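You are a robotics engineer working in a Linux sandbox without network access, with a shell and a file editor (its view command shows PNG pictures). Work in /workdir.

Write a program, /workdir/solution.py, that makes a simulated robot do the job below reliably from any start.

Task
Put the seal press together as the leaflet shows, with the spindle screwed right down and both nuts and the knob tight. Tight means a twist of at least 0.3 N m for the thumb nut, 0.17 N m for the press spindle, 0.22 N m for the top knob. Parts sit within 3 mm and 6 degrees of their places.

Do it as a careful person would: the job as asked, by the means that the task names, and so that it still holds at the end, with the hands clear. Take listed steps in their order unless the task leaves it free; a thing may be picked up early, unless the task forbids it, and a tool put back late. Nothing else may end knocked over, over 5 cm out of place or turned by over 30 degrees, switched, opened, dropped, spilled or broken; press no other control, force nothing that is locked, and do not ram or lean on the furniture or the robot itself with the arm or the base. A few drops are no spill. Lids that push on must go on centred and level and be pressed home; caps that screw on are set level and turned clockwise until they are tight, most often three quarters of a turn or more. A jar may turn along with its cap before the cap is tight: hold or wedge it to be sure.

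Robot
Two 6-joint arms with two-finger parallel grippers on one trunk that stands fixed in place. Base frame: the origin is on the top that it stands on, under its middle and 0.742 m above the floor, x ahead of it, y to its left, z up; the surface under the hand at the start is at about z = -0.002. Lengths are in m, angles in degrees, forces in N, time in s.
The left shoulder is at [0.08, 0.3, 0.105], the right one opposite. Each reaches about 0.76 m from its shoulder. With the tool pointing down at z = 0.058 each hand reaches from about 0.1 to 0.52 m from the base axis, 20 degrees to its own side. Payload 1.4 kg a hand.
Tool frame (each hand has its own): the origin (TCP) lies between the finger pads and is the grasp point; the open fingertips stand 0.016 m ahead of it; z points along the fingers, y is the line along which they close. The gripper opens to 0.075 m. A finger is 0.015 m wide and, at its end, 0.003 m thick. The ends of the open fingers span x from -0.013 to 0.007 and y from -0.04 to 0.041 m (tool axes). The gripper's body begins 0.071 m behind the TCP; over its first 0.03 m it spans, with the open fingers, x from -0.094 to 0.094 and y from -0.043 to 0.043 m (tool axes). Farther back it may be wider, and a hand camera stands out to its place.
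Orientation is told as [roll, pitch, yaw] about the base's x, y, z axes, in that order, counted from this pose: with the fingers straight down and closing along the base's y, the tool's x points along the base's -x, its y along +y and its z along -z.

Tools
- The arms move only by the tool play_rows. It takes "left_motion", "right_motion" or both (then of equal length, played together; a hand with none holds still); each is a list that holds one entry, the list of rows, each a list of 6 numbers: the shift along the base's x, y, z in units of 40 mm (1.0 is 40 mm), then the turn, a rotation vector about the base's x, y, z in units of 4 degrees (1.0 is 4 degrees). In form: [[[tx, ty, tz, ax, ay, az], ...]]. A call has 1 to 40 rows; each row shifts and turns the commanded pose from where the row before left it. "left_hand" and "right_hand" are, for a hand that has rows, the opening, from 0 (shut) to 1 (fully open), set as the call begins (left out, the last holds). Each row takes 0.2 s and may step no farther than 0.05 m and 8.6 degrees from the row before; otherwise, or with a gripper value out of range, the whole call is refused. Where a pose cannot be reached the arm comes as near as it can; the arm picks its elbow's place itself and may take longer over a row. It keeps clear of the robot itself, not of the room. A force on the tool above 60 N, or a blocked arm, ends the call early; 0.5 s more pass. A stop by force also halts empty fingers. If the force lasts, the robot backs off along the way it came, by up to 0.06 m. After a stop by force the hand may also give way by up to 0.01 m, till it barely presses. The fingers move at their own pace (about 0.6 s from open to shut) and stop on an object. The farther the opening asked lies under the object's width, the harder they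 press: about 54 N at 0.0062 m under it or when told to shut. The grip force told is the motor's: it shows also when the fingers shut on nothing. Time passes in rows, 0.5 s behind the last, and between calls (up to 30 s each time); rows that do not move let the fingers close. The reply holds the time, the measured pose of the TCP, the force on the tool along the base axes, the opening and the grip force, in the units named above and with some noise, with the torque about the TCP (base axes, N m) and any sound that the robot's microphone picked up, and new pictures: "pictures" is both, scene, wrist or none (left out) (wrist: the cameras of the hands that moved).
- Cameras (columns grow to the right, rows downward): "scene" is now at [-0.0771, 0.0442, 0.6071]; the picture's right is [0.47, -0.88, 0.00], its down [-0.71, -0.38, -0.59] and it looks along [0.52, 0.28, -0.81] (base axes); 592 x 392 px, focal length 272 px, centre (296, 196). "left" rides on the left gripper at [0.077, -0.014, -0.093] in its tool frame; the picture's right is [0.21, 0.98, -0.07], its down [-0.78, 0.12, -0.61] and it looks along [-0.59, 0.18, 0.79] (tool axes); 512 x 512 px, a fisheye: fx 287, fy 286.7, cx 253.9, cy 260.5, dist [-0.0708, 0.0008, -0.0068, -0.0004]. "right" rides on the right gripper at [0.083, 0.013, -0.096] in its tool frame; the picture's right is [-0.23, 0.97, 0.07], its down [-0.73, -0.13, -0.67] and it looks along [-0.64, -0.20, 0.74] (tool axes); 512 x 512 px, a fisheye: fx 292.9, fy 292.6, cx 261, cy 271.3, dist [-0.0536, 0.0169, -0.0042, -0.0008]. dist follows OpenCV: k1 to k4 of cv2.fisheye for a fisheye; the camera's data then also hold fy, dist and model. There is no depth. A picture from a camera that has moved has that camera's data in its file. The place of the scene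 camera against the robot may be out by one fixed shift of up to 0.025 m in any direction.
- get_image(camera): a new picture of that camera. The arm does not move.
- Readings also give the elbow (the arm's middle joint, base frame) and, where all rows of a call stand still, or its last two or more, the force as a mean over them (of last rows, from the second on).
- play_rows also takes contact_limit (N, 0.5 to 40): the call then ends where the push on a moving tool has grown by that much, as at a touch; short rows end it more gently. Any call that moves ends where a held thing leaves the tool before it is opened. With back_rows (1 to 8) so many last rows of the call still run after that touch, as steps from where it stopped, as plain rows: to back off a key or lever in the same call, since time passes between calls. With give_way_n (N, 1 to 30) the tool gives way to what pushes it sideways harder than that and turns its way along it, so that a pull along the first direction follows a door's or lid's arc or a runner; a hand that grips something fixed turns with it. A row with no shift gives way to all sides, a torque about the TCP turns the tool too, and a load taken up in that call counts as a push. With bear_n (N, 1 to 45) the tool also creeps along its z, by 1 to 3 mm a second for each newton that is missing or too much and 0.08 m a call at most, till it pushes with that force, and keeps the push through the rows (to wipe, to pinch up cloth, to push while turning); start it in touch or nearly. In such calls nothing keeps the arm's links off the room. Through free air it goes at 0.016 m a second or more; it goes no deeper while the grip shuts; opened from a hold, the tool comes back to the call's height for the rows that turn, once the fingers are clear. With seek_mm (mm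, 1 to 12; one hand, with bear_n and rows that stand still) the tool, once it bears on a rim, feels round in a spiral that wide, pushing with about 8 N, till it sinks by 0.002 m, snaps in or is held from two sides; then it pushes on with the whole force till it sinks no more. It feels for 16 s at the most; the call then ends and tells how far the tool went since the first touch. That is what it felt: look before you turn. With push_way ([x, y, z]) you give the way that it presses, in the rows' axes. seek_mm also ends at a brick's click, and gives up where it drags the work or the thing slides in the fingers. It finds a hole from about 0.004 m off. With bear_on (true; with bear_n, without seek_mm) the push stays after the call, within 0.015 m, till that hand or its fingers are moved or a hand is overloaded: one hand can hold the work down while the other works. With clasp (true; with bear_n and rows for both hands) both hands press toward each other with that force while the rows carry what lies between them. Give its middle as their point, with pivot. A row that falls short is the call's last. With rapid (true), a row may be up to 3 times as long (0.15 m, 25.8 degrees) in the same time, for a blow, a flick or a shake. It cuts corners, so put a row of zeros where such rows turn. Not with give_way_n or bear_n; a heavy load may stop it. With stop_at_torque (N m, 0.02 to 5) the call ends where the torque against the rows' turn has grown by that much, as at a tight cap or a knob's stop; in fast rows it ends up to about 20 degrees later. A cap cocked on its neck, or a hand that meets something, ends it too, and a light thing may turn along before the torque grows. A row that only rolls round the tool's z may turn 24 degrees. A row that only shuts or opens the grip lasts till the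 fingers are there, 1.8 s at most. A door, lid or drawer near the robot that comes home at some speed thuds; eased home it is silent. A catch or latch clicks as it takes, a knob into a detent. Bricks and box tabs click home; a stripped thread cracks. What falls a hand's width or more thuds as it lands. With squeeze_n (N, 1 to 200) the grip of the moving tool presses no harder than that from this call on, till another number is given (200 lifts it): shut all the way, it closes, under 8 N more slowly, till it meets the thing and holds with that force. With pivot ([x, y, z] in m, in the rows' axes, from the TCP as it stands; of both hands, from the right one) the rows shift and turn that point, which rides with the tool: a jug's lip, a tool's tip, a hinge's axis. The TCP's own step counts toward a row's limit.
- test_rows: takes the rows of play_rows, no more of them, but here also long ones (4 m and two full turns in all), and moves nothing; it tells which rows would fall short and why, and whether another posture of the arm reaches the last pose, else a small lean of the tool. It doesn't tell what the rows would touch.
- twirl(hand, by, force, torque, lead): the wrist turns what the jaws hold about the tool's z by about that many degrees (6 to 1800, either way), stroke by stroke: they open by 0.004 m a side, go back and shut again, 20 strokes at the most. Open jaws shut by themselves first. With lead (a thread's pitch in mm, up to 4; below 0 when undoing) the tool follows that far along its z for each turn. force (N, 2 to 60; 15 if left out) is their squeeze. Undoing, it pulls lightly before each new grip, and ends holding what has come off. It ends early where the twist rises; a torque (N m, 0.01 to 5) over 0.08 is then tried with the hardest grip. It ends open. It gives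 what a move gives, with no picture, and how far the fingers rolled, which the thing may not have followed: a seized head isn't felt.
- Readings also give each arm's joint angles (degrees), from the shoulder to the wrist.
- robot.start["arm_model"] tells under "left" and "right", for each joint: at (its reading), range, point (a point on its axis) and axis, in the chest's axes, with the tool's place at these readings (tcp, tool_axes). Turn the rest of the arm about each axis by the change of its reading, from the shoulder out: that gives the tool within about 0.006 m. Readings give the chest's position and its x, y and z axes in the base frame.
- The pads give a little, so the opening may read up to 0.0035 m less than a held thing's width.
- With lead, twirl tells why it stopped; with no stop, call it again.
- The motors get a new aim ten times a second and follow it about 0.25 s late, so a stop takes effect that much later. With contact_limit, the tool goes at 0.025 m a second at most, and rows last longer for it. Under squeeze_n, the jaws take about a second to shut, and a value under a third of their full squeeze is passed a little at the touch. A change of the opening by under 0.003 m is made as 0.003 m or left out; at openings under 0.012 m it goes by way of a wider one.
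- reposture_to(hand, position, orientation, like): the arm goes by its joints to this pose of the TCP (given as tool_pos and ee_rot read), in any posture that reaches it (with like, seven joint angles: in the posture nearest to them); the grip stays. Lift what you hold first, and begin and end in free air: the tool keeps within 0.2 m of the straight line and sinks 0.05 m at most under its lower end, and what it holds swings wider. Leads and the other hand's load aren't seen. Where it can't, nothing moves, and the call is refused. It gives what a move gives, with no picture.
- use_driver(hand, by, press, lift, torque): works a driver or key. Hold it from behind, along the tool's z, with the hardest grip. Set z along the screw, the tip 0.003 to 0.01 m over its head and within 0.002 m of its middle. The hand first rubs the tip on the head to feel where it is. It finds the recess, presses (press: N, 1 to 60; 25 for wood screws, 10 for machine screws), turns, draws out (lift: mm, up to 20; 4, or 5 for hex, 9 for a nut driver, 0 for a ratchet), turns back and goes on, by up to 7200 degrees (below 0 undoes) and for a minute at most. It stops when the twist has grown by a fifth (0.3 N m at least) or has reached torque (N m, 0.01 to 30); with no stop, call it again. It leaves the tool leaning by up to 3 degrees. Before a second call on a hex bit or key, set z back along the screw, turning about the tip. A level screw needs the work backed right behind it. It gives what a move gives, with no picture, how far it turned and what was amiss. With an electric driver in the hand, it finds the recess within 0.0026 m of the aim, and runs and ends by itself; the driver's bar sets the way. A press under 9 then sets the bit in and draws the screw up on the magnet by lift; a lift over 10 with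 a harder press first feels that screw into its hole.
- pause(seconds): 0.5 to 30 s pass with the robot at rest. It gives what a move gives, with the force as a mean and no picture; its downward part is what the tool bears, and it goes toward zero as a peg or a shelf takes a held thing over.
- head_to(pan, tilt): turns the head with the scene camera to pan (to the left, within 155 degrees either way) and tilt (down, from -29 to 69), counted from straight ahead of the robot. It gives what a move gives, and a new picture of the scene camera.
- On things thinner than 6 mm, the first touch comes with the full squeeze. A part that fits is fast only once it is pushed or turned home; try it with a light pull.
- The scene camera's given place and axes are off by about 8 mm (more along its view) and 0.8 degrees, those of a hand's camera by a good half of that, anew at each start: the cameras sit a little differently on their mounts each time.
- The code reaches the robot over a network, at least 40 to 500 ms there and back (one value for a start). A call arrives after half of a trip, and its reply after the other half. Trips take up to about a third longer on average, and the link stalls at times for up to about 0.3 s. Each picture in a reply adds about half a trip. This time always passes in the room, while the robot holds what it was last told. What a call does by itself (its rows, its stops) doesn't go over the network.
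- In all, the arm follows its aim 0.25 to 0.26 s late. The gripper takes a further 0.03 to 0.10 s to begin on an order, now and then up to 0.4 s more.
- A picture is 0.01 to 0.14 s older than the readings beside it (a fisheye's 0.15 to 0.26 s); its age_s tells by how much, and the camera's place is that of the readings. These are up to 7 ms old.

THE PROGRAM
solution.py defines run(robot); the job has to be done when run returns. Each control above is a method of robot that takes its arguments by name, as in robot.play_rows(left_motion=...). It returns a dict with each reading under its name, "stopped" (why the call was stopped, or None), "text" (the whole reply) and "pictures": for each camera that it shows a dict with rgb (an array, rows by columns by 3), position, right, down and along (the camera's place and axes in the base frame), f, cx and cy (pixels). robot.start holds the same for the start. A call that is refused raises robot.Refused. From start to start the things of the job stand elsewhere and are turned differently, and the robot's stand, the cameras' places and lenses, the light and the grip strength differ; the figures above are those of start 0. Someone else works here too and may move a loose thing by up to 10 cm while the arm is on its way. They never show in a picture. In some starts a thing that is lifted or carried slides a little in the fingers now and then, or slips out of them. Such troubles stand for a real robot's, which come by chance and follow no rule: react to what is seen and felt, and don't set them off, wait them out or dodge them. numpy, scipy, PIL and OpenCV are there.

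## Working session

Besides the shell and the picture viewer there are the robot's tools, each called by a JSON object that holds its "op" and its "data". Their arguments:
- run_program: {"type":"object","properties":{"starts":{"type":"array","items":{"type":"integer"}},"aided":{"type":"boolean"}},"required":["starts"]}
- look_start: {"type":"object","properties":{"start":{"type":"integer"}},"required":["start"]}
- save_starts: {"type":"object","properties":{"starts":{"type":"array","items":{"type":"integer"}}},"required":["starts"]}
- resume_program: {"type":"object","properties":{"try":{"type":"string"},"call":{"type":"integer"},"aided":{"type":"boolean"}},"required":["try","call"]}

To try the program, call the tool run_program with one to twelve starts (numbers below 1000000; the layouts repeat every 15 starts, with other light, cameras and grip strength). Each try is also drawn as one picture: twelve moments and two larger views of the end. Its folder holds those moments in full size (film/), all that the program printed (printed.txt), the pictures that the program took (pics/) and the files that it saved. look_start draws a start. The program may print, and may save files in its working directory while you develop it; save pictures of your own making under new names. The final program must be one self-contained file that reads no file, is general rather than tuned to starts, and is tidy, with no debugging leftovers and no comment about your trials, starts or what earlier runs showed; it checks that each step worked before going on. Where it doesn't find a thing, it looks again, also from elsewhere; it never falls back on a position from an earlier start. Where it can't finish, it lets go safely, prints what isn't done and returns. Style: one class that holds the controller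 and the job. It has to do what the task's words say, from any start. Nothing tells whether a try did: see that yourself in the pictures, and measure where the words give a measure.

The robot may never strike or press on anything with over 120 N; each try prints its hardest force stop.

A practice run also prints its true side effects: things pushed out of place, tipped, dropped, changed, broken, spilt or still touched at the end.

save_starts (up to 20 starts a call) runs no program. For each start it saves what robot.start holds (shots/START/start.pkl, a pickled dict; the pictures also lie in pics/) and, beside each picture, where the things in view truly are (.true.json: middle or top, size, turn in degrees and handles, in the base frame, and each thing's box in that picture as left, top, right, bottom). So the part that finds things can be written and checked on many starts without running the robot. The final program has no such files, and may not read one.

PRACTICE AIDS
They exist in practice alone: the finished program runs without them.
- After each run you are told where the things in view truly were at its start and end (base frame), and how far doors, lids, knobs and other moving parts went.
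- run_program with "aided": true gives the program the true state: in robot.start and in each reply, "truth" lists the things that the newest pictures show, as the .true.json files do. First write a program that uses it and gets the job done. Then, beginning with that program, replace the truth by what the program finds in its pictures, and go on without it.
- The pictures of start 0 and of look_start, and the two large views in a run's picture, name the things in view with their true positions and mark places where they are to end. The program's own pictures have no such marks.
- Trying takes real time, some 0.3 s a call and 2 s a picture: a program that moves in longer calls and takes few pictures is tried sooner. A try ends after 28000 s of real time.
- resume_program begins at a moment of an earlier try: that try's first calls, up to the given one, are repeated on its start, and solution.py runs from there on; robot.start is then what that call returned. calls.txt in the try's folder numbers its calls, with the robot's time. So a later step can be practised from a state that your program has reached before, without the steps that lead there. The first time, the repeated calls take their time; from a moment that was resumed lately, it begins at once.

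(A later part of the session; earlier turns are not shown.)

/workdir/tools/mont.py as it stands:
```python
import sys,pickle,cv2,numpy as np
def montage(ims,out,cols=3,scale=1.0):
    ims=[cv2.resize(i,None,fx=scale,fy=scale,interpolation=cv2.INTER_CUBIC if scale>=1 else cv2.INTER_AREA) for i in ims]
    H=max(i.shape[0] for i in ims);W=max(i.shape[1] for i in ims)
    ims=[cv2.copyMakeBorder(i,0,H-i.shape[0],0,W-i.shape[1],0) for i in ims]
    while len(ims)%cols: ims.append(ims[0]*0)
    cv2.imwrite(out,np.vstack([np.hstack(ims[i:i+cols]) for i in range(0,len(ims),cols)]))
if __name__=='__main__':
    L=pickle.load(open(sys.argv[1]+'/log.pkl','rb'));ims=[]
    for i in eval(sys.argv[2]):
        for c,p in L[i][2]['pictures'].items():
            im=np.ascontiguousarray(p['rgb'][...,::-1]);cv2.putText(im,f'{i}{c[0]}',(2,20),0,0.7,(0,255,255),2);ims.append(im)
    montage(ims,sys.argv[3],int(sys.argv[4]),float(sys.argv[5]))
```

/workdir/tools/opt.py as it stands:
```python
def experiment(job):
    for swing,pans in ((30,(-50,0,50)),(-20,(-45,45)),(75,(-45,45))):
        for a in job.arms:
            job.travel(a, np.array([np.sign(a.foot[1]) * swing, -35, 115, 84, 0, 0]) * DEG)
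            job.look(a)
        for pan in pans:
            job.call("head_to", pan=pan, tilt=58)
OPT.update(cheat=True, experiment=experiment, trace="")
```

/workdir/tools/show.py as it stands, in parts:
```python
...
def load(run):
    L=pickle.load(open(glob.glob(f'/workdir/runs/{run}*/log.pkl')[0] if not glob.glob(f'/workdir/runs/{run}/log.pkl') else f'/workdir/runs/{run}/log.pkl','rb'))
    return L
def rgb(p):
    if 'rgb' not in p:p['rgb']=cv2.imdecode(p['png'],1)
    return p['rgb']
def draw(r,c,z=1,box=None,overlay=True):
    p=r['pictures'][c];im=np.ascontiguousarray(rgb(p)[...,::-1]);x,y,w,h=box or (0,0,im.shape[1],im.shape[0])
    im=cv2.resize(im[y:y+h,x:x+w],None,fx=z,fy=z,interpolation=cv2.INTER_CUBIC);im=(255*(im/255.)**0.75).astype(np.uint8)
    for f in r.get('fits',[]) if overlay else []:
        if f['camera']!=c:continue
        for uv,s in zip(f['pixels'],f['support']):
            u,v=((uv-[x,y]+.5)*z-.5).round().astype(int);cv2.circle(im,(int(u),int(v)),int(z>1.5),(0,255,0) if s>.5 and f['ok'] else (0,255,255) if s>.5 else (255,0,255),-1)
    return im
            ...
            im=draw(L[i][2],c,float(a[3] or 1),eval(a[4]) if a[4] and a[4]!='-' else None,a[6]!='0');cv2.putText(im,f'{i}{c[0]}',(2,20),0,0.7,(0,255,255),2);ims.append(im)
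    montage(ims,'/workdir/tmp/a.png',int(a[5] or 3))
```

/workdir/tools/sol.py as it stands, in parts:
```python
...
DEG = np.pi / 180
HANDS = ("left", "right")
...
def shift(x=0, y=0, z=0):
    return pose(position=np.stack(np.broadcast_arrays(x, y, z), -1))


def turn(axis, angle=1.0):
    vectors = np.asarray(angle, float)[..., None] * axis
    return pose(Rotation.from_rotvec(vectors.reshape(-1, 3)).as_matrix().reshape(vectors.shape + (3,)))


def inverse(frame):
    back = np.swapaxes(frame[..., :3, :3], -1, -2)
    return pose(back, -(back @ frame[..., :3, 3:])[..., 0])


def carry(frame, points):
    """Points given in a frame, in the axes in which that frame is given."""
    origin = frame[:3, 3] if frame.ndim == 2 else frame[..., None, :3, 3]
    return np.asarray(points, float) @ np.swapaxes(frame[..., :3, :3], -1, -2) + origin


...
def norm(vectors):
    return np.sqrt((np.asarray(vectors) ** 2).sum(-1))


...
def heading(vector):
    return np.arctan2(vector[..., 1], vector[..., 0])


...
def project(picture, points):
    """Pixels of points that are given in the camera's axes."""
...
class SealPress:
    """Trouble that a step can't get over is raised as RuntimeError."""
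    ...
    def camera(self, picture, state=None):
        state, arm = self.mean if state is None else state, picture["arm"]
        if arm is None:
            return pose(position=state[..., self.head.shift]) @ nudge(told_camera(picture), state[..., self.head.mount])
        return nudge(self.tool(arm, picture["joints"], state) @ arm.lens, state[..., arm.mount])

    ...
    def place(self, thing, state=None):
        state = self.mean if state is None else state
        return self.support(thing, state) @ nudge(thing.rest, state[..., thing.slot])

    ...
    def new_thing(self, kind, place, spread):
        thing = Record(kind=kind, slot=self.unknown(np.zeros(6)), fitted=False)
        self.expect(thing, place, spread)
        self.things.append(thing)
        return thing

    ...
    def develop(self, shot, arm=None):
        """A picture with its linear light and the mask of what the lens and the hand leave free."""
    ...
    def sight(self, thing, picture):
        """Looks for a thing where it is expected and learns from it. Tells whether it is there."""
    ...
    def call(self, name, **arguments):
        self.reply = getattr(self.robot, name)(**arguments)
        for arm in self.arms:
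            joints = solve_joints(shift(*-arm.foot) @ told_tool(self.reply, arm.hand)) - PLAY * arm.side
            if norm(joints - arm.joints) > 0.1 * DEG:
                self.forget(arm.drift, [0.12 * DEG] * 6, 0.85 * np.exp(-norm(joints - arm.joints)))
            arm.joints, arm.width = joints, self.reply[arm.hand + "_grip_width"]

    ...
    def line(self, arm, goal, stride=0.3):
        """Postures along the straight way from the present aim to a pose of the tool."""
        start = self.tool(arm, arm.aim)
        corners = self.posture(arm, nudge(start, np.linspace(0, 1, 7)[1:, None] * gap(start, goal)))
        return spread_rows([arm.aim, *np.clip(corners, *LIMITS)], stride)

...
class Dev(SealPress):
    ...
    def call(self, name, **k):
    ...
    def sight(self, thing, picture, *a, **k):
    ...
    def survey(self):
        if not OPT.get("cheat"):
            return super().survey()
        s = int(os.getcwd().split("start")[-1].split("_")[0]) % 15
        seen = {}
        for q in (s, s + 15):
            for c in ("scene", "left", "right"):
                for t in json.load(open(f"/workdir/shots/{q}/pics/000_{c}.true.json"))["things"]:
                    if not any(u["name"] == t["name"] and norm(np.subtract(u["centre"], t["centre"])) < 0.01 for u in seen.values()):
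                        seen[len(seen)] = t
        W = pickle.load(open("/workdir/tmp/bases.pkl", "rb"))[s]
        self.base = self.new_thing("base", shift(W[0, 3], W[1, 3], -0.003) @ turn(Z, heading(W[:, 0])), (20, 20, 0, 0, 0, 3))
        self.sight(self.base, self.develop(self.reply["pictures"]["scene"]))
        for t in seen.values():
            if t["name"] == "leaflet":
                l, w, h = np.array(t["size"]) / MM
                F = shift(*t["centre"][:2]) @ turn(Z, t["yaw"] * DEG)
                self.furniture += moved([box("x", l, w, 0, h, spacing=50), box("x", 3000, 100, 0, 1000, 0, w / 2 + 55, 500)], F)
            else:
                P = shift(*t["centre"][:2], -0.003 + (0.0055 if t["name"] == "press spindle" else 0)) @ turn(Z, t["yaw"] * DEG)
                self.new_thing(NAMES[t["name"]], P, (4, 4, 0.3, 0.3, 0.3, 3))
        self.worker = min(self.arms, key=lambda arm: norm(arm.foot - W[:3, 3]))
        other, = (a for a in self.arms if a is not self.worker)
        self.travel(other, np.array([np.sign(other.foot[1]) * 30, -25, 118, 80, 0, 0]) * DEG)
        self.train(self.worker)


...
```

{"op": "run_program", "data": {"starts": [0,1,2,3,5,6,7,8,9,10,11,12], "aided": true}}

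```text
start 0: the program ran to its end; ended at 37 s after 19 calls; force stops 0; side effects: none; picture: runs/015_start0/film.png
truly, at the start (base frame, m): counter die middle [0.233, 0.085, 0.006], turned -48.0 degrees; spring sleeve middle [0.654, 0.193, 0.014], turned -17.0 degrees; spring sleeve middle [0.098, -0.004, 0.014], turned 104.0 degrees; die plate middle [0.244, 0.224, 0.014], turned 58.0 degrees; press bridge middle [0.612, 0.515, 0.008], turned 173.0 degrees; fly arm middle [0.314, -0.038, 0.01], turned -122.0 degrees; thumb nut middle [0.473, 0.364, 0.005], turned 141.0 degrees; thumb nut middle [0.06, 0.137, 0.005], turned 29.0 degrees; press spindle middle [0.186, 0.02, 0.034], turned -139.0 degrees; top knob middle [0.415, 0.289, 0.011], turned 62.0 degrees; spindle block middle [0.186, 0.02, 0.014], turned -150.0 degrees; leaflet middle [0.685, 0.015, 0.139], turned -132.0 degrees
truly, at the end (base frame, m): counter die middle [0.233, 0.085, 0.006], turned -48.0 degrees; spring sleeve middle [0.654, 0.193, 0.014], turned -17.0 degrees; spring sleeve middle [0.098, -0.004, 0.014], turned 104.0 degrees; die plate middle [0.244, 0.224, 0.014], turned 58.0 degrees; press bridge middle [0.612, 0.515, 0.008], turned 173.0 degrees; fly arm middle [0.314, -0.038, 0.01], turned -122.0 degrees; thumb nut middle [0.06, 0.137, 0.005], turned 29.0 degrees; press spindle middle [0.186, 0.02, 0.034], turned -139.0 degrees; top knob middle [0.415, 0.289, 0.011], turned 62.0 degrees

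start 1: the program ran to its end; ended at 34 s after 19 calls; force stops 0; side effects: none; picture: runs/015_start1/film.png
truly, at the start (base frame, m): counter die middle [0.079, 0.157, 0.009], turned 40.0 degrees; spring sleeve middle [0.565, -0.179, 0.017], turned 21.0 degrees; spring sleeve middle [0.189, -0.006, 0.017], turned 43.0 degrees; die plate middle [0.686, -0.294, 0.017], turned 41.0 degrees; press bridge middle [0.246, 0.065, 0.011], turned -41.0 degrees; fly arm middle [0.318, -0.29, 0.013], turned -78.0 degrees; thumb nut middle [0.469, -0.275, 0.008], turned -36.0 degrees; thumb nut middle [0.516, -0.345, 0.008], turned -39.0 degrees; press spindle middle [0.519, -0.103, 0.016], turned -153.0 degrees; top knob middle [0.198, -0.162, 0.014], turned -78.0 degrees; spindle block middle [0.556, -0.268, 0.018], turned -26.0 degrees; leaflet middle [0.59, 0.079, 0.141], turned -45.0 degrees
truly, at the end (base frame, m): counter die middle [0.079, 0.157, 0.009], turned 40.0 degrees; spring sleeve middle [0.565, -0.179, 0.017], turned 21.0 degrees; spring sleeve middle [0.189, -0.006, 0.017], turned 43.0 degrees; press bridge middle [0.246, 0.065, 0.011], turned -41.0 degrees; fly arm middle [0.318, -0.29, 0.013], turned -78.0 degrees; thumb nut middle [0.516, -0.345, 0.008], turned -39.0 degrees; press spindle middle [0.519, -0.103, 0.016], turned -153.0 degrees; top knob middle [0.198, -0.162, 0.014], turned -78.0 degrees

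start 2: the program ran to its end; ended at 44 s after 19 calls; force stops 0; side effects: none; picture: runs/015_start2/film.png
truly, at the start (base frame, m): counter die middle [0.285, -0.45, 0.0], turned -60.0 degrees; spring sleeve middle [0.129, 0.124, 0.008], turned 12.0 degrees; spring sleeve middle [0.202, -0.15, 0.008], turned 24.0 degrees; die plate middle [0.205, 0.199, 0.008], turned -66.0 degrees; press bridge middle [0.407, 0.152, 0.002], turned 68.0 degrees; fly arm middle [0.435, -0.304, 0.004], turned -74.0 degrees; thumb nut middle [0.182, -0.206, -0.001], turned -84.0 degrees; thumb nut middle [0.217, -0.393, -0.001], turned -99.0 degrees; press spindle middle [0.275, -0.291, 0.006], turned 162.0 degrees; top knob middle [0.329, -0.026, 0.005], turned 150.0 degrees; spindle block middle [0.322, -0.36, 0.008], turned -39.0 degrees; leaflet middle [0.59, -0.272, 0.126], turned -86.0 degrees
truly, at the end (base frame, m): counter die middle [0.285, -0.45, 0.0], turned -60.0 degrees; spring sleeve middle [0.129, 0.124, 0.008], turned 12.0 degrees; spring sleeve middle [0.202, -0.15, 0.008], turned 24.0 degrees; die plate middle [0.205, 0.199, 0.008], turned -66.0 degrees; press bridge middle [0.407, 0.152, 0.002], turned 68.0 degrees; fly arm middle [0.435, -0.304, 0.004], turned -74.0 degrees; thumb nut middle [0.182, -0.206, -0.001], turned -84.0 degrees; thumb nut middle [0.217, -0.393, -0.001], turned -99.0 degrees; press spindle middle [0.275, -0.291, 0.006], turned 162.0 degrees; top knob middle [0.329, -0.026, 0.005], turned 150.0 degrees; spindle block middle [0.322, -0.36, 0.008], turned -39.0 degrees

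start 3: the program ran to its end; ended at 41 s after 19 calls; force stops 0; side effects: none; picture: runs/015_start3/film.png
truly, at the start (base frame, m): counter die middle [0.211, -0.237, 0.007], turned -135.0 degrees; spring sleeve middle [0.346, -0.497, 0.015], turned 87.0 degrees; spring sleeve middle [0.163, 0.009, 0.015], turned -61.0 degrees; die plate middle [0.43, -0.106, 0.015], turned -154.0 degrees; press bridge middle [0.222, 0.254, 0.009], turned -57.0 degrees; fly arm middle [0.49, -0.261, 0.011], turned -96.0 degrees; thumb nut middle [0.314, 0.162, 0.006], turned -79.0 degrees; thumb nut middle [0.191, -0.397, 0.006], turned -86.0 degrees; press spindle middle [0.327, -0.386, 0.013], turned 143.0 degrees; top knob middle [0.086, 0.015, 0.012], turned 138.0 degrees; spindle block middle [0.37, -0.282, 0.015], turned -81.0 degrees; leaflet middle [0.622, -0.007, 0.122], turned -84.0 degrees
truly, at the end (base frame, m): counter die middle [0.211, -0.237, 0.007], turned -135.0 degrees; spring sleeve middle [0.346, -0.497, 0.015], turned 87.0 degrees; spring sleeve middle [0.163, 0.009, 0.015], turned -61.0 degrees; die plate middle [0.43, -0.106, 0.015], turned -154.0 degrees; press bridge middle [0.222, 0.254, 0.009], turned -57.0 degrees; fly arm middle [0.49, -0.261, 0.011], turned -96.0 degrees; thumb nut middle [0.314, 0.162, 0.006], turned -79.0 degrees; thumb nut middle [0.191, -0.397, 0.006], turned -86.0 degrees; press spindle middle [0.327, -0.386, 0.013], turned 143.0 degrees; top knob middle [0.086, 0.015, 0.012], turned 138.0 degrees; spindle block middle [0.37, -0.282, 0.015], turned -81.0 degrees

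start 5: the program ran to its end; ended at 43 s after 19 calls; force stops 0; side effects: none; picture: runs/015_start5/film.png
truly, at the start (base frame, m): counter die middle [0.387, -0.062, 0.003], turned 96.0 degrees; spring sleeve middle [0.611, -0.351, 0.011], turned 87.0 degrees; spring sleeve middle [0.348, 0.103, 0.011], turned 4.0 degrees; die plate middle [0.212, -0.172, 0.011], turned -55.0 degrees; press bridge middle [0.235, 0.207, 0.005], turned 44.0 degrees; fly arm middle [0.516, -0.134, 0.008], turned -43.0 degrees; thumb nut middle [0.408, -0.155, 0.002], turned -49.0 degrees; thumb nut middle [0.353, -0.292, 0.002], turned -6.0 degrees; press spindle middle [0.446, -0.263, 0.033], turned 62.0 degrees; top knob middle [0.239, 0.016, 0.008], turned 142.0 degrees; spindle block middle [0.446, -0.263, 0.012], turned -39.0 degrees; leaflet middle [0.54, 0.13, 0.121], turned -52.0 degrees
truly, at the end (base frame, m): counter die middle [0.387, -0.062, 0.003], turned 96.0 degrees; spring sleeve middle [0.611, -0.351, 0.011], turned 87.0 degrees; spring sleeve middle [0.348, 0.103, 0.011], turned 4.0 degrees; die plate middle [0.212, -0.172, 0.011], turned -55.0 degrees; press bridge middle [0.235, 0.207, 0.005], turned 44.0 degrees; fly arm middle [0.516, -0.134, 0.008], turned -43.0 degrees; thumb nut middle [0.408, -0.155, 0.002], turned -49.0 degrees; thumb nut middle [0.353, -0.292, 0.002], turned -6.0 degrees; press spindle middle [0.446, -0.263, 0.033], turned 62.0 degrees; top knob middle [0.239, 0.016, 0.008], turned 142.0 degrees; spindle block middle [0.446, -0.263, 0.012], turned -39.0 degrees

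start 6: the program ran to its end; ended at 37 s after 19 calls; force stops 0; side effects: none; picture: runs/015_start6/film.png
truly, at the start (base frame, m): counter die middle [0.391, 0.502, 0.002], turned -108.0 degrees; spring sleeve middle [0.128, 0.117, 0.009], turned 46.0 degrees; spring sleeve middle [0.246, -0.142, 0.009], turned 171.0 degrees; die plate middle [0.119, 0.528, 0.009], turned 140.0 degrees; press bridge middle [0.198, 0.405, 0.004], turned 167.0 degrees; fly arm middle [0.37, 0.152, 0.006], turned 125.0 degrees; thumb nut middle [0.132, -0.017, 0.001], turned -54.0 degrees; thumb nut middle [0.246, 0.011, 0.001], turned 98.0 degrees; press spindle middle [0.325, -0.035, 0.03], turned -30.0 degrees; top knob middle [0.396, 0.306, 0.006], turned 93.0 degrees; leaflet middle [0.599, 0.12, 0.135], turned -88.0 degrees; spindle block middle [0.325, -0.035, 0.01], turned -55.0 degrees
truly, at the end (base frame, m): counter die middle [0.391, 0.502, 0.002], turned -108.0 degrees; spring sleeve middle [0.128, 0.117, 0.009], turned 46.0 degrees; spring sleeve middle [0.246, -0.142, 0.009], turned 171.0 degrees; die plate middle [0.119, 0.528, 0.009], turned 140.0 degrees; press bridge middle [0.198, 0.405, 0.004], turned 167.0 degrees; fly arm middle [0.37, 0.152, 0.006], turned 125.0 degrees; thumb nut middle [0.132, -0.017, 0.001], turned -54.0 degrees; thumb nut middle [0.246, 0.011, 0.001], turned 98.0 degrees; press spindle middle [0.325, -0.035, 0.03], turned -30.0 degrees; top knob middle [0.396, 0.306, 0.006], turned 93.0 degrees

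start 7: the program ran to its end; ended at 39 s after 19 calls; force stops 0; side effects: none; picture: runs/015_start7/film.png
truly, at the start (base frame, m): counter die middle [0.469, -0.339, 0.007], turned -168.0 degrees; spring sleeve middle [0.114, -0.125, 0.015], turned 160.0 degrees; spring sleeve middle [0.714, -0.287, 0.015], turned -159.0 degrees; die plate middle [0.148, 0.004, 0.015], turned -56.0 degrees; press bridge middle [0.224, 0.128, 0.009], turned -61.0 degrees; fly arm middle [0.27, -0.292, 0.011], turned -52.0 degrees; thumb nut middle [0.295, -0.194, 0.006], turned -138.0 degrees; thumb nut middle [0.449, -0.117, 0.006], turned 138.0 degrees; press spindle middle [0.537, -0.175, 0.014], turned -16.0 degrees; top knob middle [0.324, -0.031, 0.012], turned 123.0 degrees; spindle block middle [0.505, -0.255, 0.016], turned -47.0 degrees; leaflet middle [0.62, 0.058, 0.126], turned -46.0 degrees
truly, at the end (base frame, m): counter die middle [0.469, -0.339, 0.007], turned -168.0 degrees; spring sleeve middle [0.114, -0.125, 0.015], turned 160.0 degrees; spring sleeve middle [0.714, -0.287, 0.015], turned -159.0 degrees; die plate middle [0.148, 0.004, 0.015], turned -56.0 degrees; press bridge middle [0.224, 0.128, 0.009], turned -61.0 degrees; fly arm middle [0.27, -0.292, 0.011], turned -52.0 degrees; thumb nut middle [0.295, -0.194, 0.006], turned -138.0 degrees; thumb nut middle [0.449, -0.117, 0.006], turned 138.0 degrees; press spindle middle [0.537, -0.175, 0.014], turned -16.0 degrees; top knob middle [0.324, -0.031, 0.012], turned 123.0 degrees

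start 8: the program ran to its end; ended at 45 s after 19 calls; force stops 0; side effects: none; picture: runs/015_start8/film.png
truly, at the start (base frame, m): counter die middle [0.62, -0.306, -0.001], turned 92.0 degrees; spring sleeve middle [0.172, -0.124, 0.007], turned -172.0 degrees; spring sleeve middle [0.237, 0.183, 0.007], turned -78.0 degrees; die plate middle [0.255, 0.071, 0.007], turned 94.0 degrees; press bridge middle [0.412, -0.039, 0.001], turned 21.0 degrees; fly arm middle [0.64, -0.176, 0.003], turned 127.0 degrees; thumb nut middle [0.36, -0.267, -0.002], turned 170.0 degrees; thumb nut middle [0.333, -0.333, -0.002], turned 118.0 degrees; press spindle middle [0.487, -0.093, 0.027], turned 66.0 degrees; top knob middle [0.252, -0.24, 0.004], turned 144.0 degrees; spindle block middle [0.487, -0.093, 0.007], turned -25.0 degrees; leaflet middle [0.581, 0.097, 0.123], turned -42.0 degrees
truly, at the end (base frame, m): counter die middle [0.62, -0.306, -0.001], turned 92.0 degrees; spring sleeve middle [0.172, -0.124, 0.007], turned -172.0 degrees; spring sleeve middle [0.237, 0.183, 0.007], turned -78.0 degrees; die plate middle [0.255, 0.071, 0.007], turned 94.0 degrees; press bridge middle [0.412, -0.039, 0.001], turned 21.0 degrees; fly arm middle [0.64, -0.176, 0.003], turned 127.0 degrees; thumb nut middle [0.36, -0.267, -0.002], turned 170.0 degrees; thumb nut middle [0.333, -0.333, -0.002], turned 118.0 degrees; press spindle middle [0.487, -0.093, 0.027], turned 66.0 degrees; top knob middle [0.252, -0.24, 0.004], turned 144.0 degrees

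start 9: the program ran to its end; ended at 37 s after 19 calls; force stops 0; side effects: none; picture: runs/015_start9/film.png
truly, at the start (base frame, m): counter die middle [0.137, 0.217, 0.001], turned -115.0 degrees; spring sleeve middle [0.322, 0.116, 0.009], turned -2.0 degrees; spring sleeve middle [0.178, -0.019, 0.009], turned 123.0 degrees; die plate middle [0.363, 0.521, 0.009], turned -5.0 degrees; press bridge middle [0.672, 0.302, 0.003], turned 101.0 degrees; fly arm middle [0.181, 0.356, 0.006], turned -49.0 degrees; thumb nut middle [0.297, 0.418, 0.0], turned 141.0 degrees; thumb nut middle [0.128, 0.07, 0.0], turned -145.0 degrees; press spindle middle [0.394, 0.113, 0.008], turned 157.0 degrees; top knob middle [0.439, 0.325, 0.006], turned 68.0 degrees; leaflet middle [0.537, 0.022, 0.115], turned -137.0 degrees; spindle block middle [0.209, 0.074, 0.01], turned -145.0 degrees
truly, at the end (base frame, m): counter die middle [0.137, 0.217, 0.001], turned -115.0 degrees; spring sleeve middle [0.322, 0.116, 0.009], turned -2.0 degrees; spring sleeve middle [0.178, -0.019, 0.009], turned 123.0 degrees; die plate middle [0.363, 0.521, 0.009], turned -5.0 degrees; press bridge middle [0.672, 0.302, 0.003], turned 101.0 degrees; fly arm middle [0.181, 0.356, 0.006], turned -49.0 degrees; thumb nut middle [0.297, 0.418, 0.0], turned 141.0 degrees; thumb nut middle [0.128, 0.07, 0.0], turned -145.0 degrees; press spindle middle [0.394, 0.113, 0.008], turned 157.0 degrees; top knob middle [0.439, 0.325, 0.006], turned 68.0 degrees; spindle block middle [0.209, 0.074, 0.01], turned -145.0 degrees

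start 10: the program ran to its end; ended at 35 s after 19 calls; force stops 0; side effects: none; picture: runs/015_start10/film.png
truly, at the start (base frame, m): counter die middle [0.096, 0.003, 0.005], turned -123.0 degrees; spring sleeve middle [0.167, 0.353, 0.013], turned -7.0 degrees; spring sleeve middle [0.654, 0.269, 0.013], turned 40.0 degrees; die plate middle [0.517, 0.397, 0.013], turned 158.0 degrees; press bridge middle [0.4, 0.494, 0.007], turned -173.0 degrees; fly arm middle [0.205, -0.097, 0.009], turned 61.0 degrees; thumb nut middle [0.17, 0.127, 0.004], turned 145.0 degrees; thumb nut middle [0.091, 0.115, 0.004], turned -99.0 degrees; press spindle middle [0.316, 0.027, 0.034], turned -170.0 degrees; top knob middle [0.255, 0.252, 0.01], turned 85.0 degrees; spindle block middle [0.316, 0.027, 0.013], turned -156.0 degrees; leaflet middle [0.596, 0.014, 0.139], turned -135.0 degrees
truly, at the end (base frame, m): counter die middle [0.096, 0.003, 0.005], turned -123.0 degrees; spring sleeve middle [0.167, 0.353, 0.013], turned -7.0 degrees; spring sleeve middle [0.654, 0.269, 0.013], turned 40.0 degrees; die plate middle [0.517, 0.397, 0.013], turned 158.0 degrees; press bridge middle [0.4, 0.494, 0.007], turned -173.0 degrees; fly arm middle [0.205, -0.097, 0.009], turned 61.0 degrees; thumb nut middle [0.17, 0.127, 0.004], turned 145.0 degrees; thumb nut middle [0.091, 0.115, 0.004], turned -99.0 degrees; press spindle middle [0.316, 0.027, 0.034], turned -170.0 degrees; top knob middle [0.255, 0.252, 0.01], turned 85.0 degrees

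start 11: the program ran to its end; ended at 35 s after 19 calls; force stops 0; side effects: none; picture: runs/015_start11/film.png
truly, at the start (base frame, m): counter die middle [0.524, -0.326, 0.009], turned 15.0 degrees; spring sleeve middle [0.133, -0.016, 0.017], turned 29.0 degrees; spring sleeve middle [0.669, -0.254, 0.017], turned 30.0 degrees; die plate middle [0.308, 0.097, 0.017], turned 152.0 degrees; press bridge middle [0.115, -0.135, 0.011], turned 148.0 degrees; fly arm middle [0.468, -0.057, 0.014], turned 168.0 degrees; thumb nut middle [0.192, 0.053, 0.008], turned 45.0 degrees; thumb nut middle [0.571, -0.267, 0.008], turned -21.0 degrees; press spindle middle [0.596, -0.141, 0.016], turned 15.0 degrees; top knob middle [0.246, 0.244, 0.014], turned -96.0 degrees; spindle block middle [0.494, -0.224, 0.018], turned -17.0 degrees; leaflet middle [0.553, 0.114, 0.134], turned -42.0 degrees
truly, at the end (base frame, m): spring sleeve middle [0.133, -0.016, 0.017], turned 29.0 degrees; die plate middle [0.308, 0.097, 0.017], turned 152.0 degrees; press bridge middle [0.115, -0.135, 0.011], turned 148.0 degrees; fly arm middle [0.468, -0.057, 0.014], turned 168.0 degrees; thumb nut middle [0.192, 0.053, 0.008], turned 45.0 degrees; press spindle middle [0.596, -0.141, 0.016], turned 15.0 degrees

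start 12: the program ran to its end; ended at 35 s after 19 calls; force stops 0; side effects: none; picture: runs/015_start12/film.png
truly, at the start (base frame, m): counter die middle [0.521, -0.504, 0.005], turned 30.0 degrees; spring sleeve middle [0.174, 0.084, 0.013], turned -28.0 degrees; die plate middle [0.448, -0.115, 0.013], turned -54.0 degrees; press bridge middle [0.165, -0.096, 0.007], turned -152.0 degrees; fly arm middle [0.738, -0.32, 0.01], turned -104.0 degrees; thumb nut middle [0.258, -0.364, 0.004], turned 70.0 degrees; thumb nut middle [0.07, 0.048, 0.004], turned -2.0 degrees; press spindle middle [0.508, -0.401, 0.011], turned -78.0 degrees; top knob middle [0.256, 0.004, 0.01], turned 149.0 degrees; spindle block middle [0.535, -0.349, 0.014], turned -69.0 degrees; leaflet middle [0.587, -0.007, 0.133], turned -54.0 degrees
truly, at the end (base frame, m): counter die middle [0.521, -0.504, 0.005], turned 30.0 degrees; spring sleeve middle [0.636, -0.493, 0.013], turned 137.0 degrees; spring sleeve middle [0.174, 0.084, 0.013], turned -28.0 degrees; die plate middle [0.448, -0.115, 0.013], turned -54.0 degrees; press bridge middle [0.165, -0.096, 0.007], turned -152.0 degrees; thumb nut middle [0.258, -0.364, 0.004], turned 70.0 degrees; thumb nut middle [0.07, 0.048, 0.004], turned -2.0 degrees; press spindle middle [0.508, -0.401, 0.011], turned -78.0 degrees; top knob middle [0.256, 0.004, 0.01], turned 149.0 degrees
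```

{"op": "run_program", "data": {"starts": [13,14], "aided": true}}

```text
start 13: the program ran to its end; ended at 43 s after 19 calls; force stops 0; side effects: none; picture: runs/016_start13/film.png
truly, at the start (base frame, m): counter die middle [0.11, 0.085, 0.006], turned -139.0 degrees; spring sleeve middle [0.07, -0.089, 0.014], turned 166.0 degrees; spring sleeve middle [0.486, -0.433, 0.014], turned 65.0 degrees; die plate middle [0.497, -0.27, 0.014], turned -88.0 degrees; press bridge middle [0.316, 0.217, 0.008], turned -145.0 degrees; fly arm middle [0.421, -0.078, 0.011], turned 57.0 degrees; thumb nut middle [0.262, -0.279, 0.005], turned -168.0 degrees; thumb nut middle [0.33, -0.388, 0.005], turned -103.0 degrees; press spindle middle [0.411, -0.215, 0.013], turned 3.0 degrees; top knob middle [0.204, -0.08, 0.011], turned -142.0 degrees; spindle block middle [0.348, -0.308, 0.015], turned 36.0 degrees; leaflet middle [0.654, -0.142, 0.133], turned -85.0 degrees
truly, at the end (base frame, m): counter die middle [0.11, 0.085, 0.006], turned -139.0 degrees; spring sleeve middle [0.07, -0.089, 0.014], turned 166.0 degrees; spring sleeve middle [0.486, -0.433, 0.014], turned 65.0 degrees; die plate middle [0.497, -0.27, 0.014], turned -88.0 degrees; press bridge middle [0.316, 0.217, 0.008], turned -145.0 degrees; fly arm middle [0.421, -0.078, 0.011], turned 57.0 degrees; thumb nut middle [0.262, -0.279, 0.005], turned -168.0 degrees; thumb nut middle [0.33, -0.388, 0.005], turned -103.0 degrees; press spindle middle [0.411, -0.215, 0.013], turned 3.0 degrees; top knob middle [0.204, -0.08, 0.011], turned -142.0 degrees; spindle block middle [0.348, -0.308, 0.015], turned 36.0 degrees

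start 14: the program ran to its end; ended at 40 s after 19 calls; force stops 0; side effects: none; picture: runs/016_start14/film.png
truly, at the start (base frame, m): counter die middle [0.171, 0.14, 0.003], turned -99.0 degrees; spring sleeve middle [0.386, -0.004, 0.011], turned 90.0 degrees; spring sleeve middle [0.069, -0.088, 0.011], turned -91.0 degrees; die plate middle [0.555, 0.245, 0.011], turned -116.0 degrees; press bridge middle [0.404, 0.475, 0.005], turned 44.0 degrees; fly arm middle [0.221, -0.136, 0.007], turned -145.0 degrees; thumb nut middle [0.475, 0.094, 0.002], turned -92.0 degrees; thumb nut middle [0.07, 0.127, 0.002], turned -120.0 degrees; press spindle middle [0.275, 0.027, 0.009], turned -110.0 degrees; top knob middle [0.412, 0.295, 0.008], turned -52.0 degrees; leaflet middle [0.543, -0.081, 0.134], turned -139.0 degrees; spindle block middle [0.185, 0.001, 0.011], turned -92.0 degrees
truly, at the end (base frame, m): counter die middle [0.171, 0.14, 0.003], turned -99.0 degrees; spring sleeve middle [0.386, -0.004, 0.011], turned 90.0 degrees; spring sleeve middle [0.069, -0.088, 0.011], turned -91.0 degrees; die plate middle [0.555, 0.245, 0.011], turned -116.0 degrees; press bridge middle [0.404, 0.475, 0.005], turned 44.0 degrees; fly arm middle [0.221, -0.136, 0.007], turned -145.0 degrees; thumb nut middle [0.475, 0.094, 0.002], turned -92.0 degrees; thumb nut middle [0.07, 0.127, 0.002], turned -120.0 degrees; press spindle middle [0.275, 0.027, 0.009], turned -110.0 degrees; top knob middle [0.412, 0.295, 0.008], turned -52.0 degrees; spindle block middle [0.185, 0.001, 0.011], turned -92.0 degrees
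```

```bash
cd /workdir/tools; cat > m1.py <<'E'
from show import *
runs=sorted(glob.glob('/workdir/runs/01[56]_*'),key=lambda r:int(r.split('start')[1]))
ims=[]
for r in runs:
    L=load(r.split('/')[-1]);im=np.ascontiguousarray(rgb(L[6][2]['pictures']['scene'])[...,::-1]);cv2.putText(im,r.split('start')[1],(2,20),0,.7,(0,255,255),2);ims.append(im)
montage(ims,'/workdir/tmp/a.png',3)
E
python3 m1.py
```

```text
(no output)
```

View /workdir/tmp/a.png

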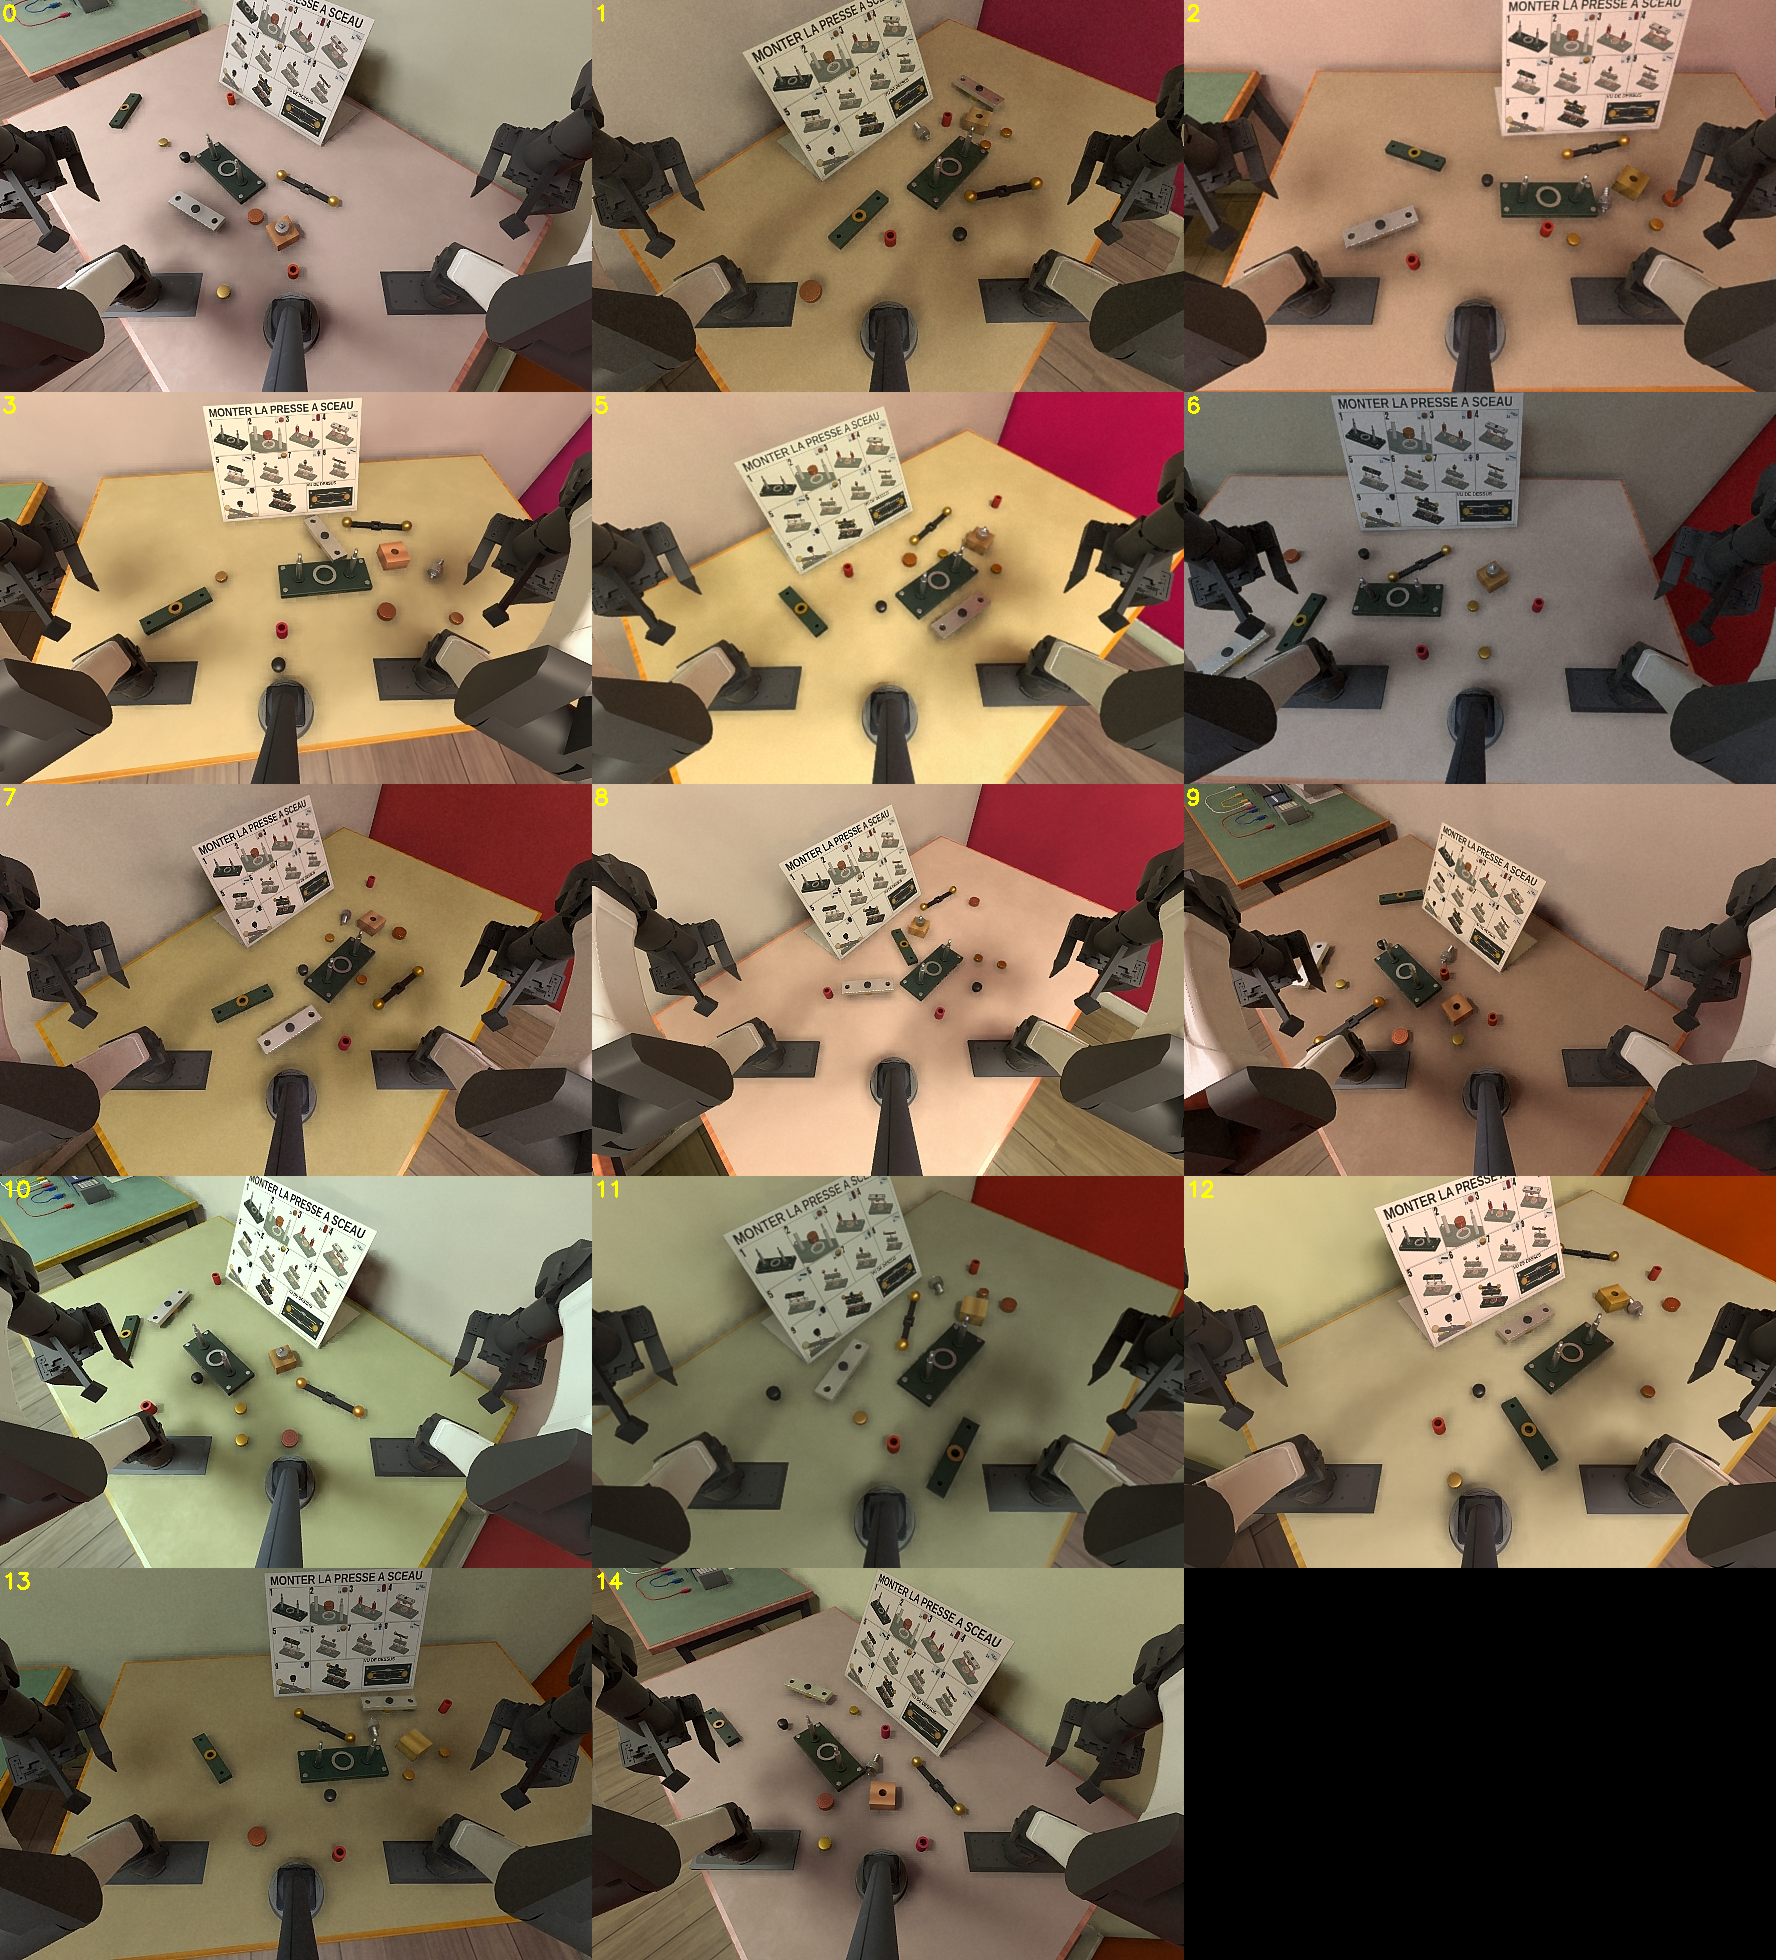

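```bash
cd /workdir/tools; cat > off.py <<'E'
# offline harness over logged survey runs
from sol import *
import sol
from show import load,rgb
from mont import montage
RUNS=sorted((r.split('/')[-1] for r in glob.glob('/workdir/runs/01[56]_*')),key=lambda r:int(r.split('start')[1]))
class Stub:
    def __init__(s,L):
        s.L=L
        for n,k,r in L:
            for p in r['pictures'].values():rgb(p)
        s.start=L[0][2]
    def go(s,i):return s.L[i][2]
def job_of(run,cls=SealPress):
    L=load(run) if isinstance(run,str) else [('start',{},pickle.load(open(f'/workdir/shots/{run}/start.pkl','rb')))]
    if not isinstance(run,str):
        L[0][2]['truth']=[t for c in('scene','left','right') for t in json.load(open(f'/workdir/shots/{run}/pics/000_{c}.true.json'))['things']]
    j=cls(Stub(L));T=[]
    for n,k,r in L:
        for t in r.get('truth') or []:
            if not any(u['name']==t['name'] and norm(np.subtract(u['centre'],t['centre']))<.01 for u in T):T.append(t)
    return j,L,T
def pic(j,i,c=None):
    SealPress.call(j,'go',i=i);c=c or list(j.reply['pictures'])[0]
    return j.develop(j.reply['pictures'][c],None if c=='scene' else j.arms[HANDS.index(c)])
def bgr(p):return np.ascontiguousarray(p['rgb'][...,::-1])
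def cheat_base(j,s,p):
    W=pickle.load(open("/workdir/tmp/bases.pkl","rb"))[s%15]
    j.base=j.new_thing("base",shift(W[0,3],W[1,3],-0.003)@turn(Z,heading(W[:,0])),(20,20,0,0,0,3));return j.sight(j.base,p)
E
cat > l1.py <<'E'
from off import *
from scipy.optimize import least_squares
ims=[]
for run in RUNS:
    j,L,T=job_of(run);s=int(run.split('start')[1]);p=pic(j,0,'scene');cheat_base(j,s,p)
    t=[t for t in T if t['name']=='leaflet'][0];l,w,h=t['size'];B=j.place(j.base)
    if B[:2,1]@B[:2,3]<0:B=B@turn(Z,np.pi)
    F=shift(*t['centre'][:2],t['centre'][2]-h/2)@turn(Z,t['yaw']*DEG)
    print(s,t['size'],(inverse(B)@F)[:2,3].round(3),round(heading((inverse(B)@F)[:,0])/DEG),'k',round(j.size,3),'base v',round(B[:2,1]@B[:2,3],3),'f',round(p['f']),p['position'])
    im=cv2.resize(bgr(p),None,fx=2,fy=2);P=project(p,carry(inverse(j.camera(p))@F,[[x*l/2,y*w/2,z*h] for x in(-1,1) for y,z in((-1,0),(0,1),(1,0))]))*2+.5
    for a,b in((0,1),(1,2),(3,4),(4,5),(0,3),(1,4)):cv2.line(im,tuple(P[a].astype(int).tolist()),tuple(P[b].astype(int).tolist()),(255,0,255),1)
    c=P.mean(0).astype(int);im=np.pad(im,((300,300),(300,300),(0,0)));ims.append(im[c[1]+80:c[1]+480,c[0]+50:c[0]+550])
montage(ims[::2][:6],'/workdir/tmp/a.png',3)
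E
python3 l1.py
```

```text
0 [0.445, 0.204, 0.281] [-0.09  0.33] 3 k 0.963 base v 0.147 f 272 [-0.08  0.04  0.61]
1 [0.451, 0.207, 0.285] [0.02 0.33] -3 k 1.015 base v 0.13 f 287 [-0.08 -0.02  0.6 ]
2 [0.426, 0.195, 0.269] [0.12 0.3 ] 4 k 0.982 base v 0.292 f 304 [-0.08 -0.01  0.59]
3 [0.396, 0.181, 0.25] [-0.03  0.31] 0 k 1.016 base v 0.307 f 282 [-0.08 -0.01  0.6 ]
5 [0.4, 0.183, 0.253] [-0.05  0.35] -2 k 1.008 base v 0.15 f 264 [-0.06  0.02  0.61]
6 [0.449, 0.206, 0.283] [0.07 0.33] 3 k 0.966 base v 0.266 f 280 [-0.07  0.03  0.61]
7 [0.406, 0.186, 0.256] [0.09 0.34] -4 k 1.027 base v 0.125 f 242 [-0.06 -0.    0.61]
8 [0.419, 0.192, 0.264] [0.01 0.34] 2 k 0.959 base v 0.138 f 232 [-0.07 -0.03  0.61]
9 [0.391, 0.179, 0.247] [-0.02  0.29] -1 k 0.992 base v 0.063 f 244 [-0.09  0.04  0.6 ]
10 [0.453, 0.208, 0.286] [-0.05  0.34] 0 k 1.008 base v 0.067 f 248 [-0.07  0.02  0.6 ]
11 [0.424, 0.194, 0.268] [0.02 0.34] -1 k 1.02 base v 0.11 f 301 [-0.08 -0.02  0.6 ]
12 [0.434, 0.199, 0.274] [-0.    0.32] -3 k 0.992 base v 0.135 f 301 [-0.08 -0.04  0.6 ]
13 [0.431, 0.198, 0.272] [0.06 0.36] 0 k 1.007 base v 0.278 f 269 [-0.07 -0.02  0.6 ]
14 [0.443, 0.203, 0.28] [-0.01  0.33] 0 k 1.002 base v 0.086 f 257 [-0.08  0.04  0.6 ]
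```

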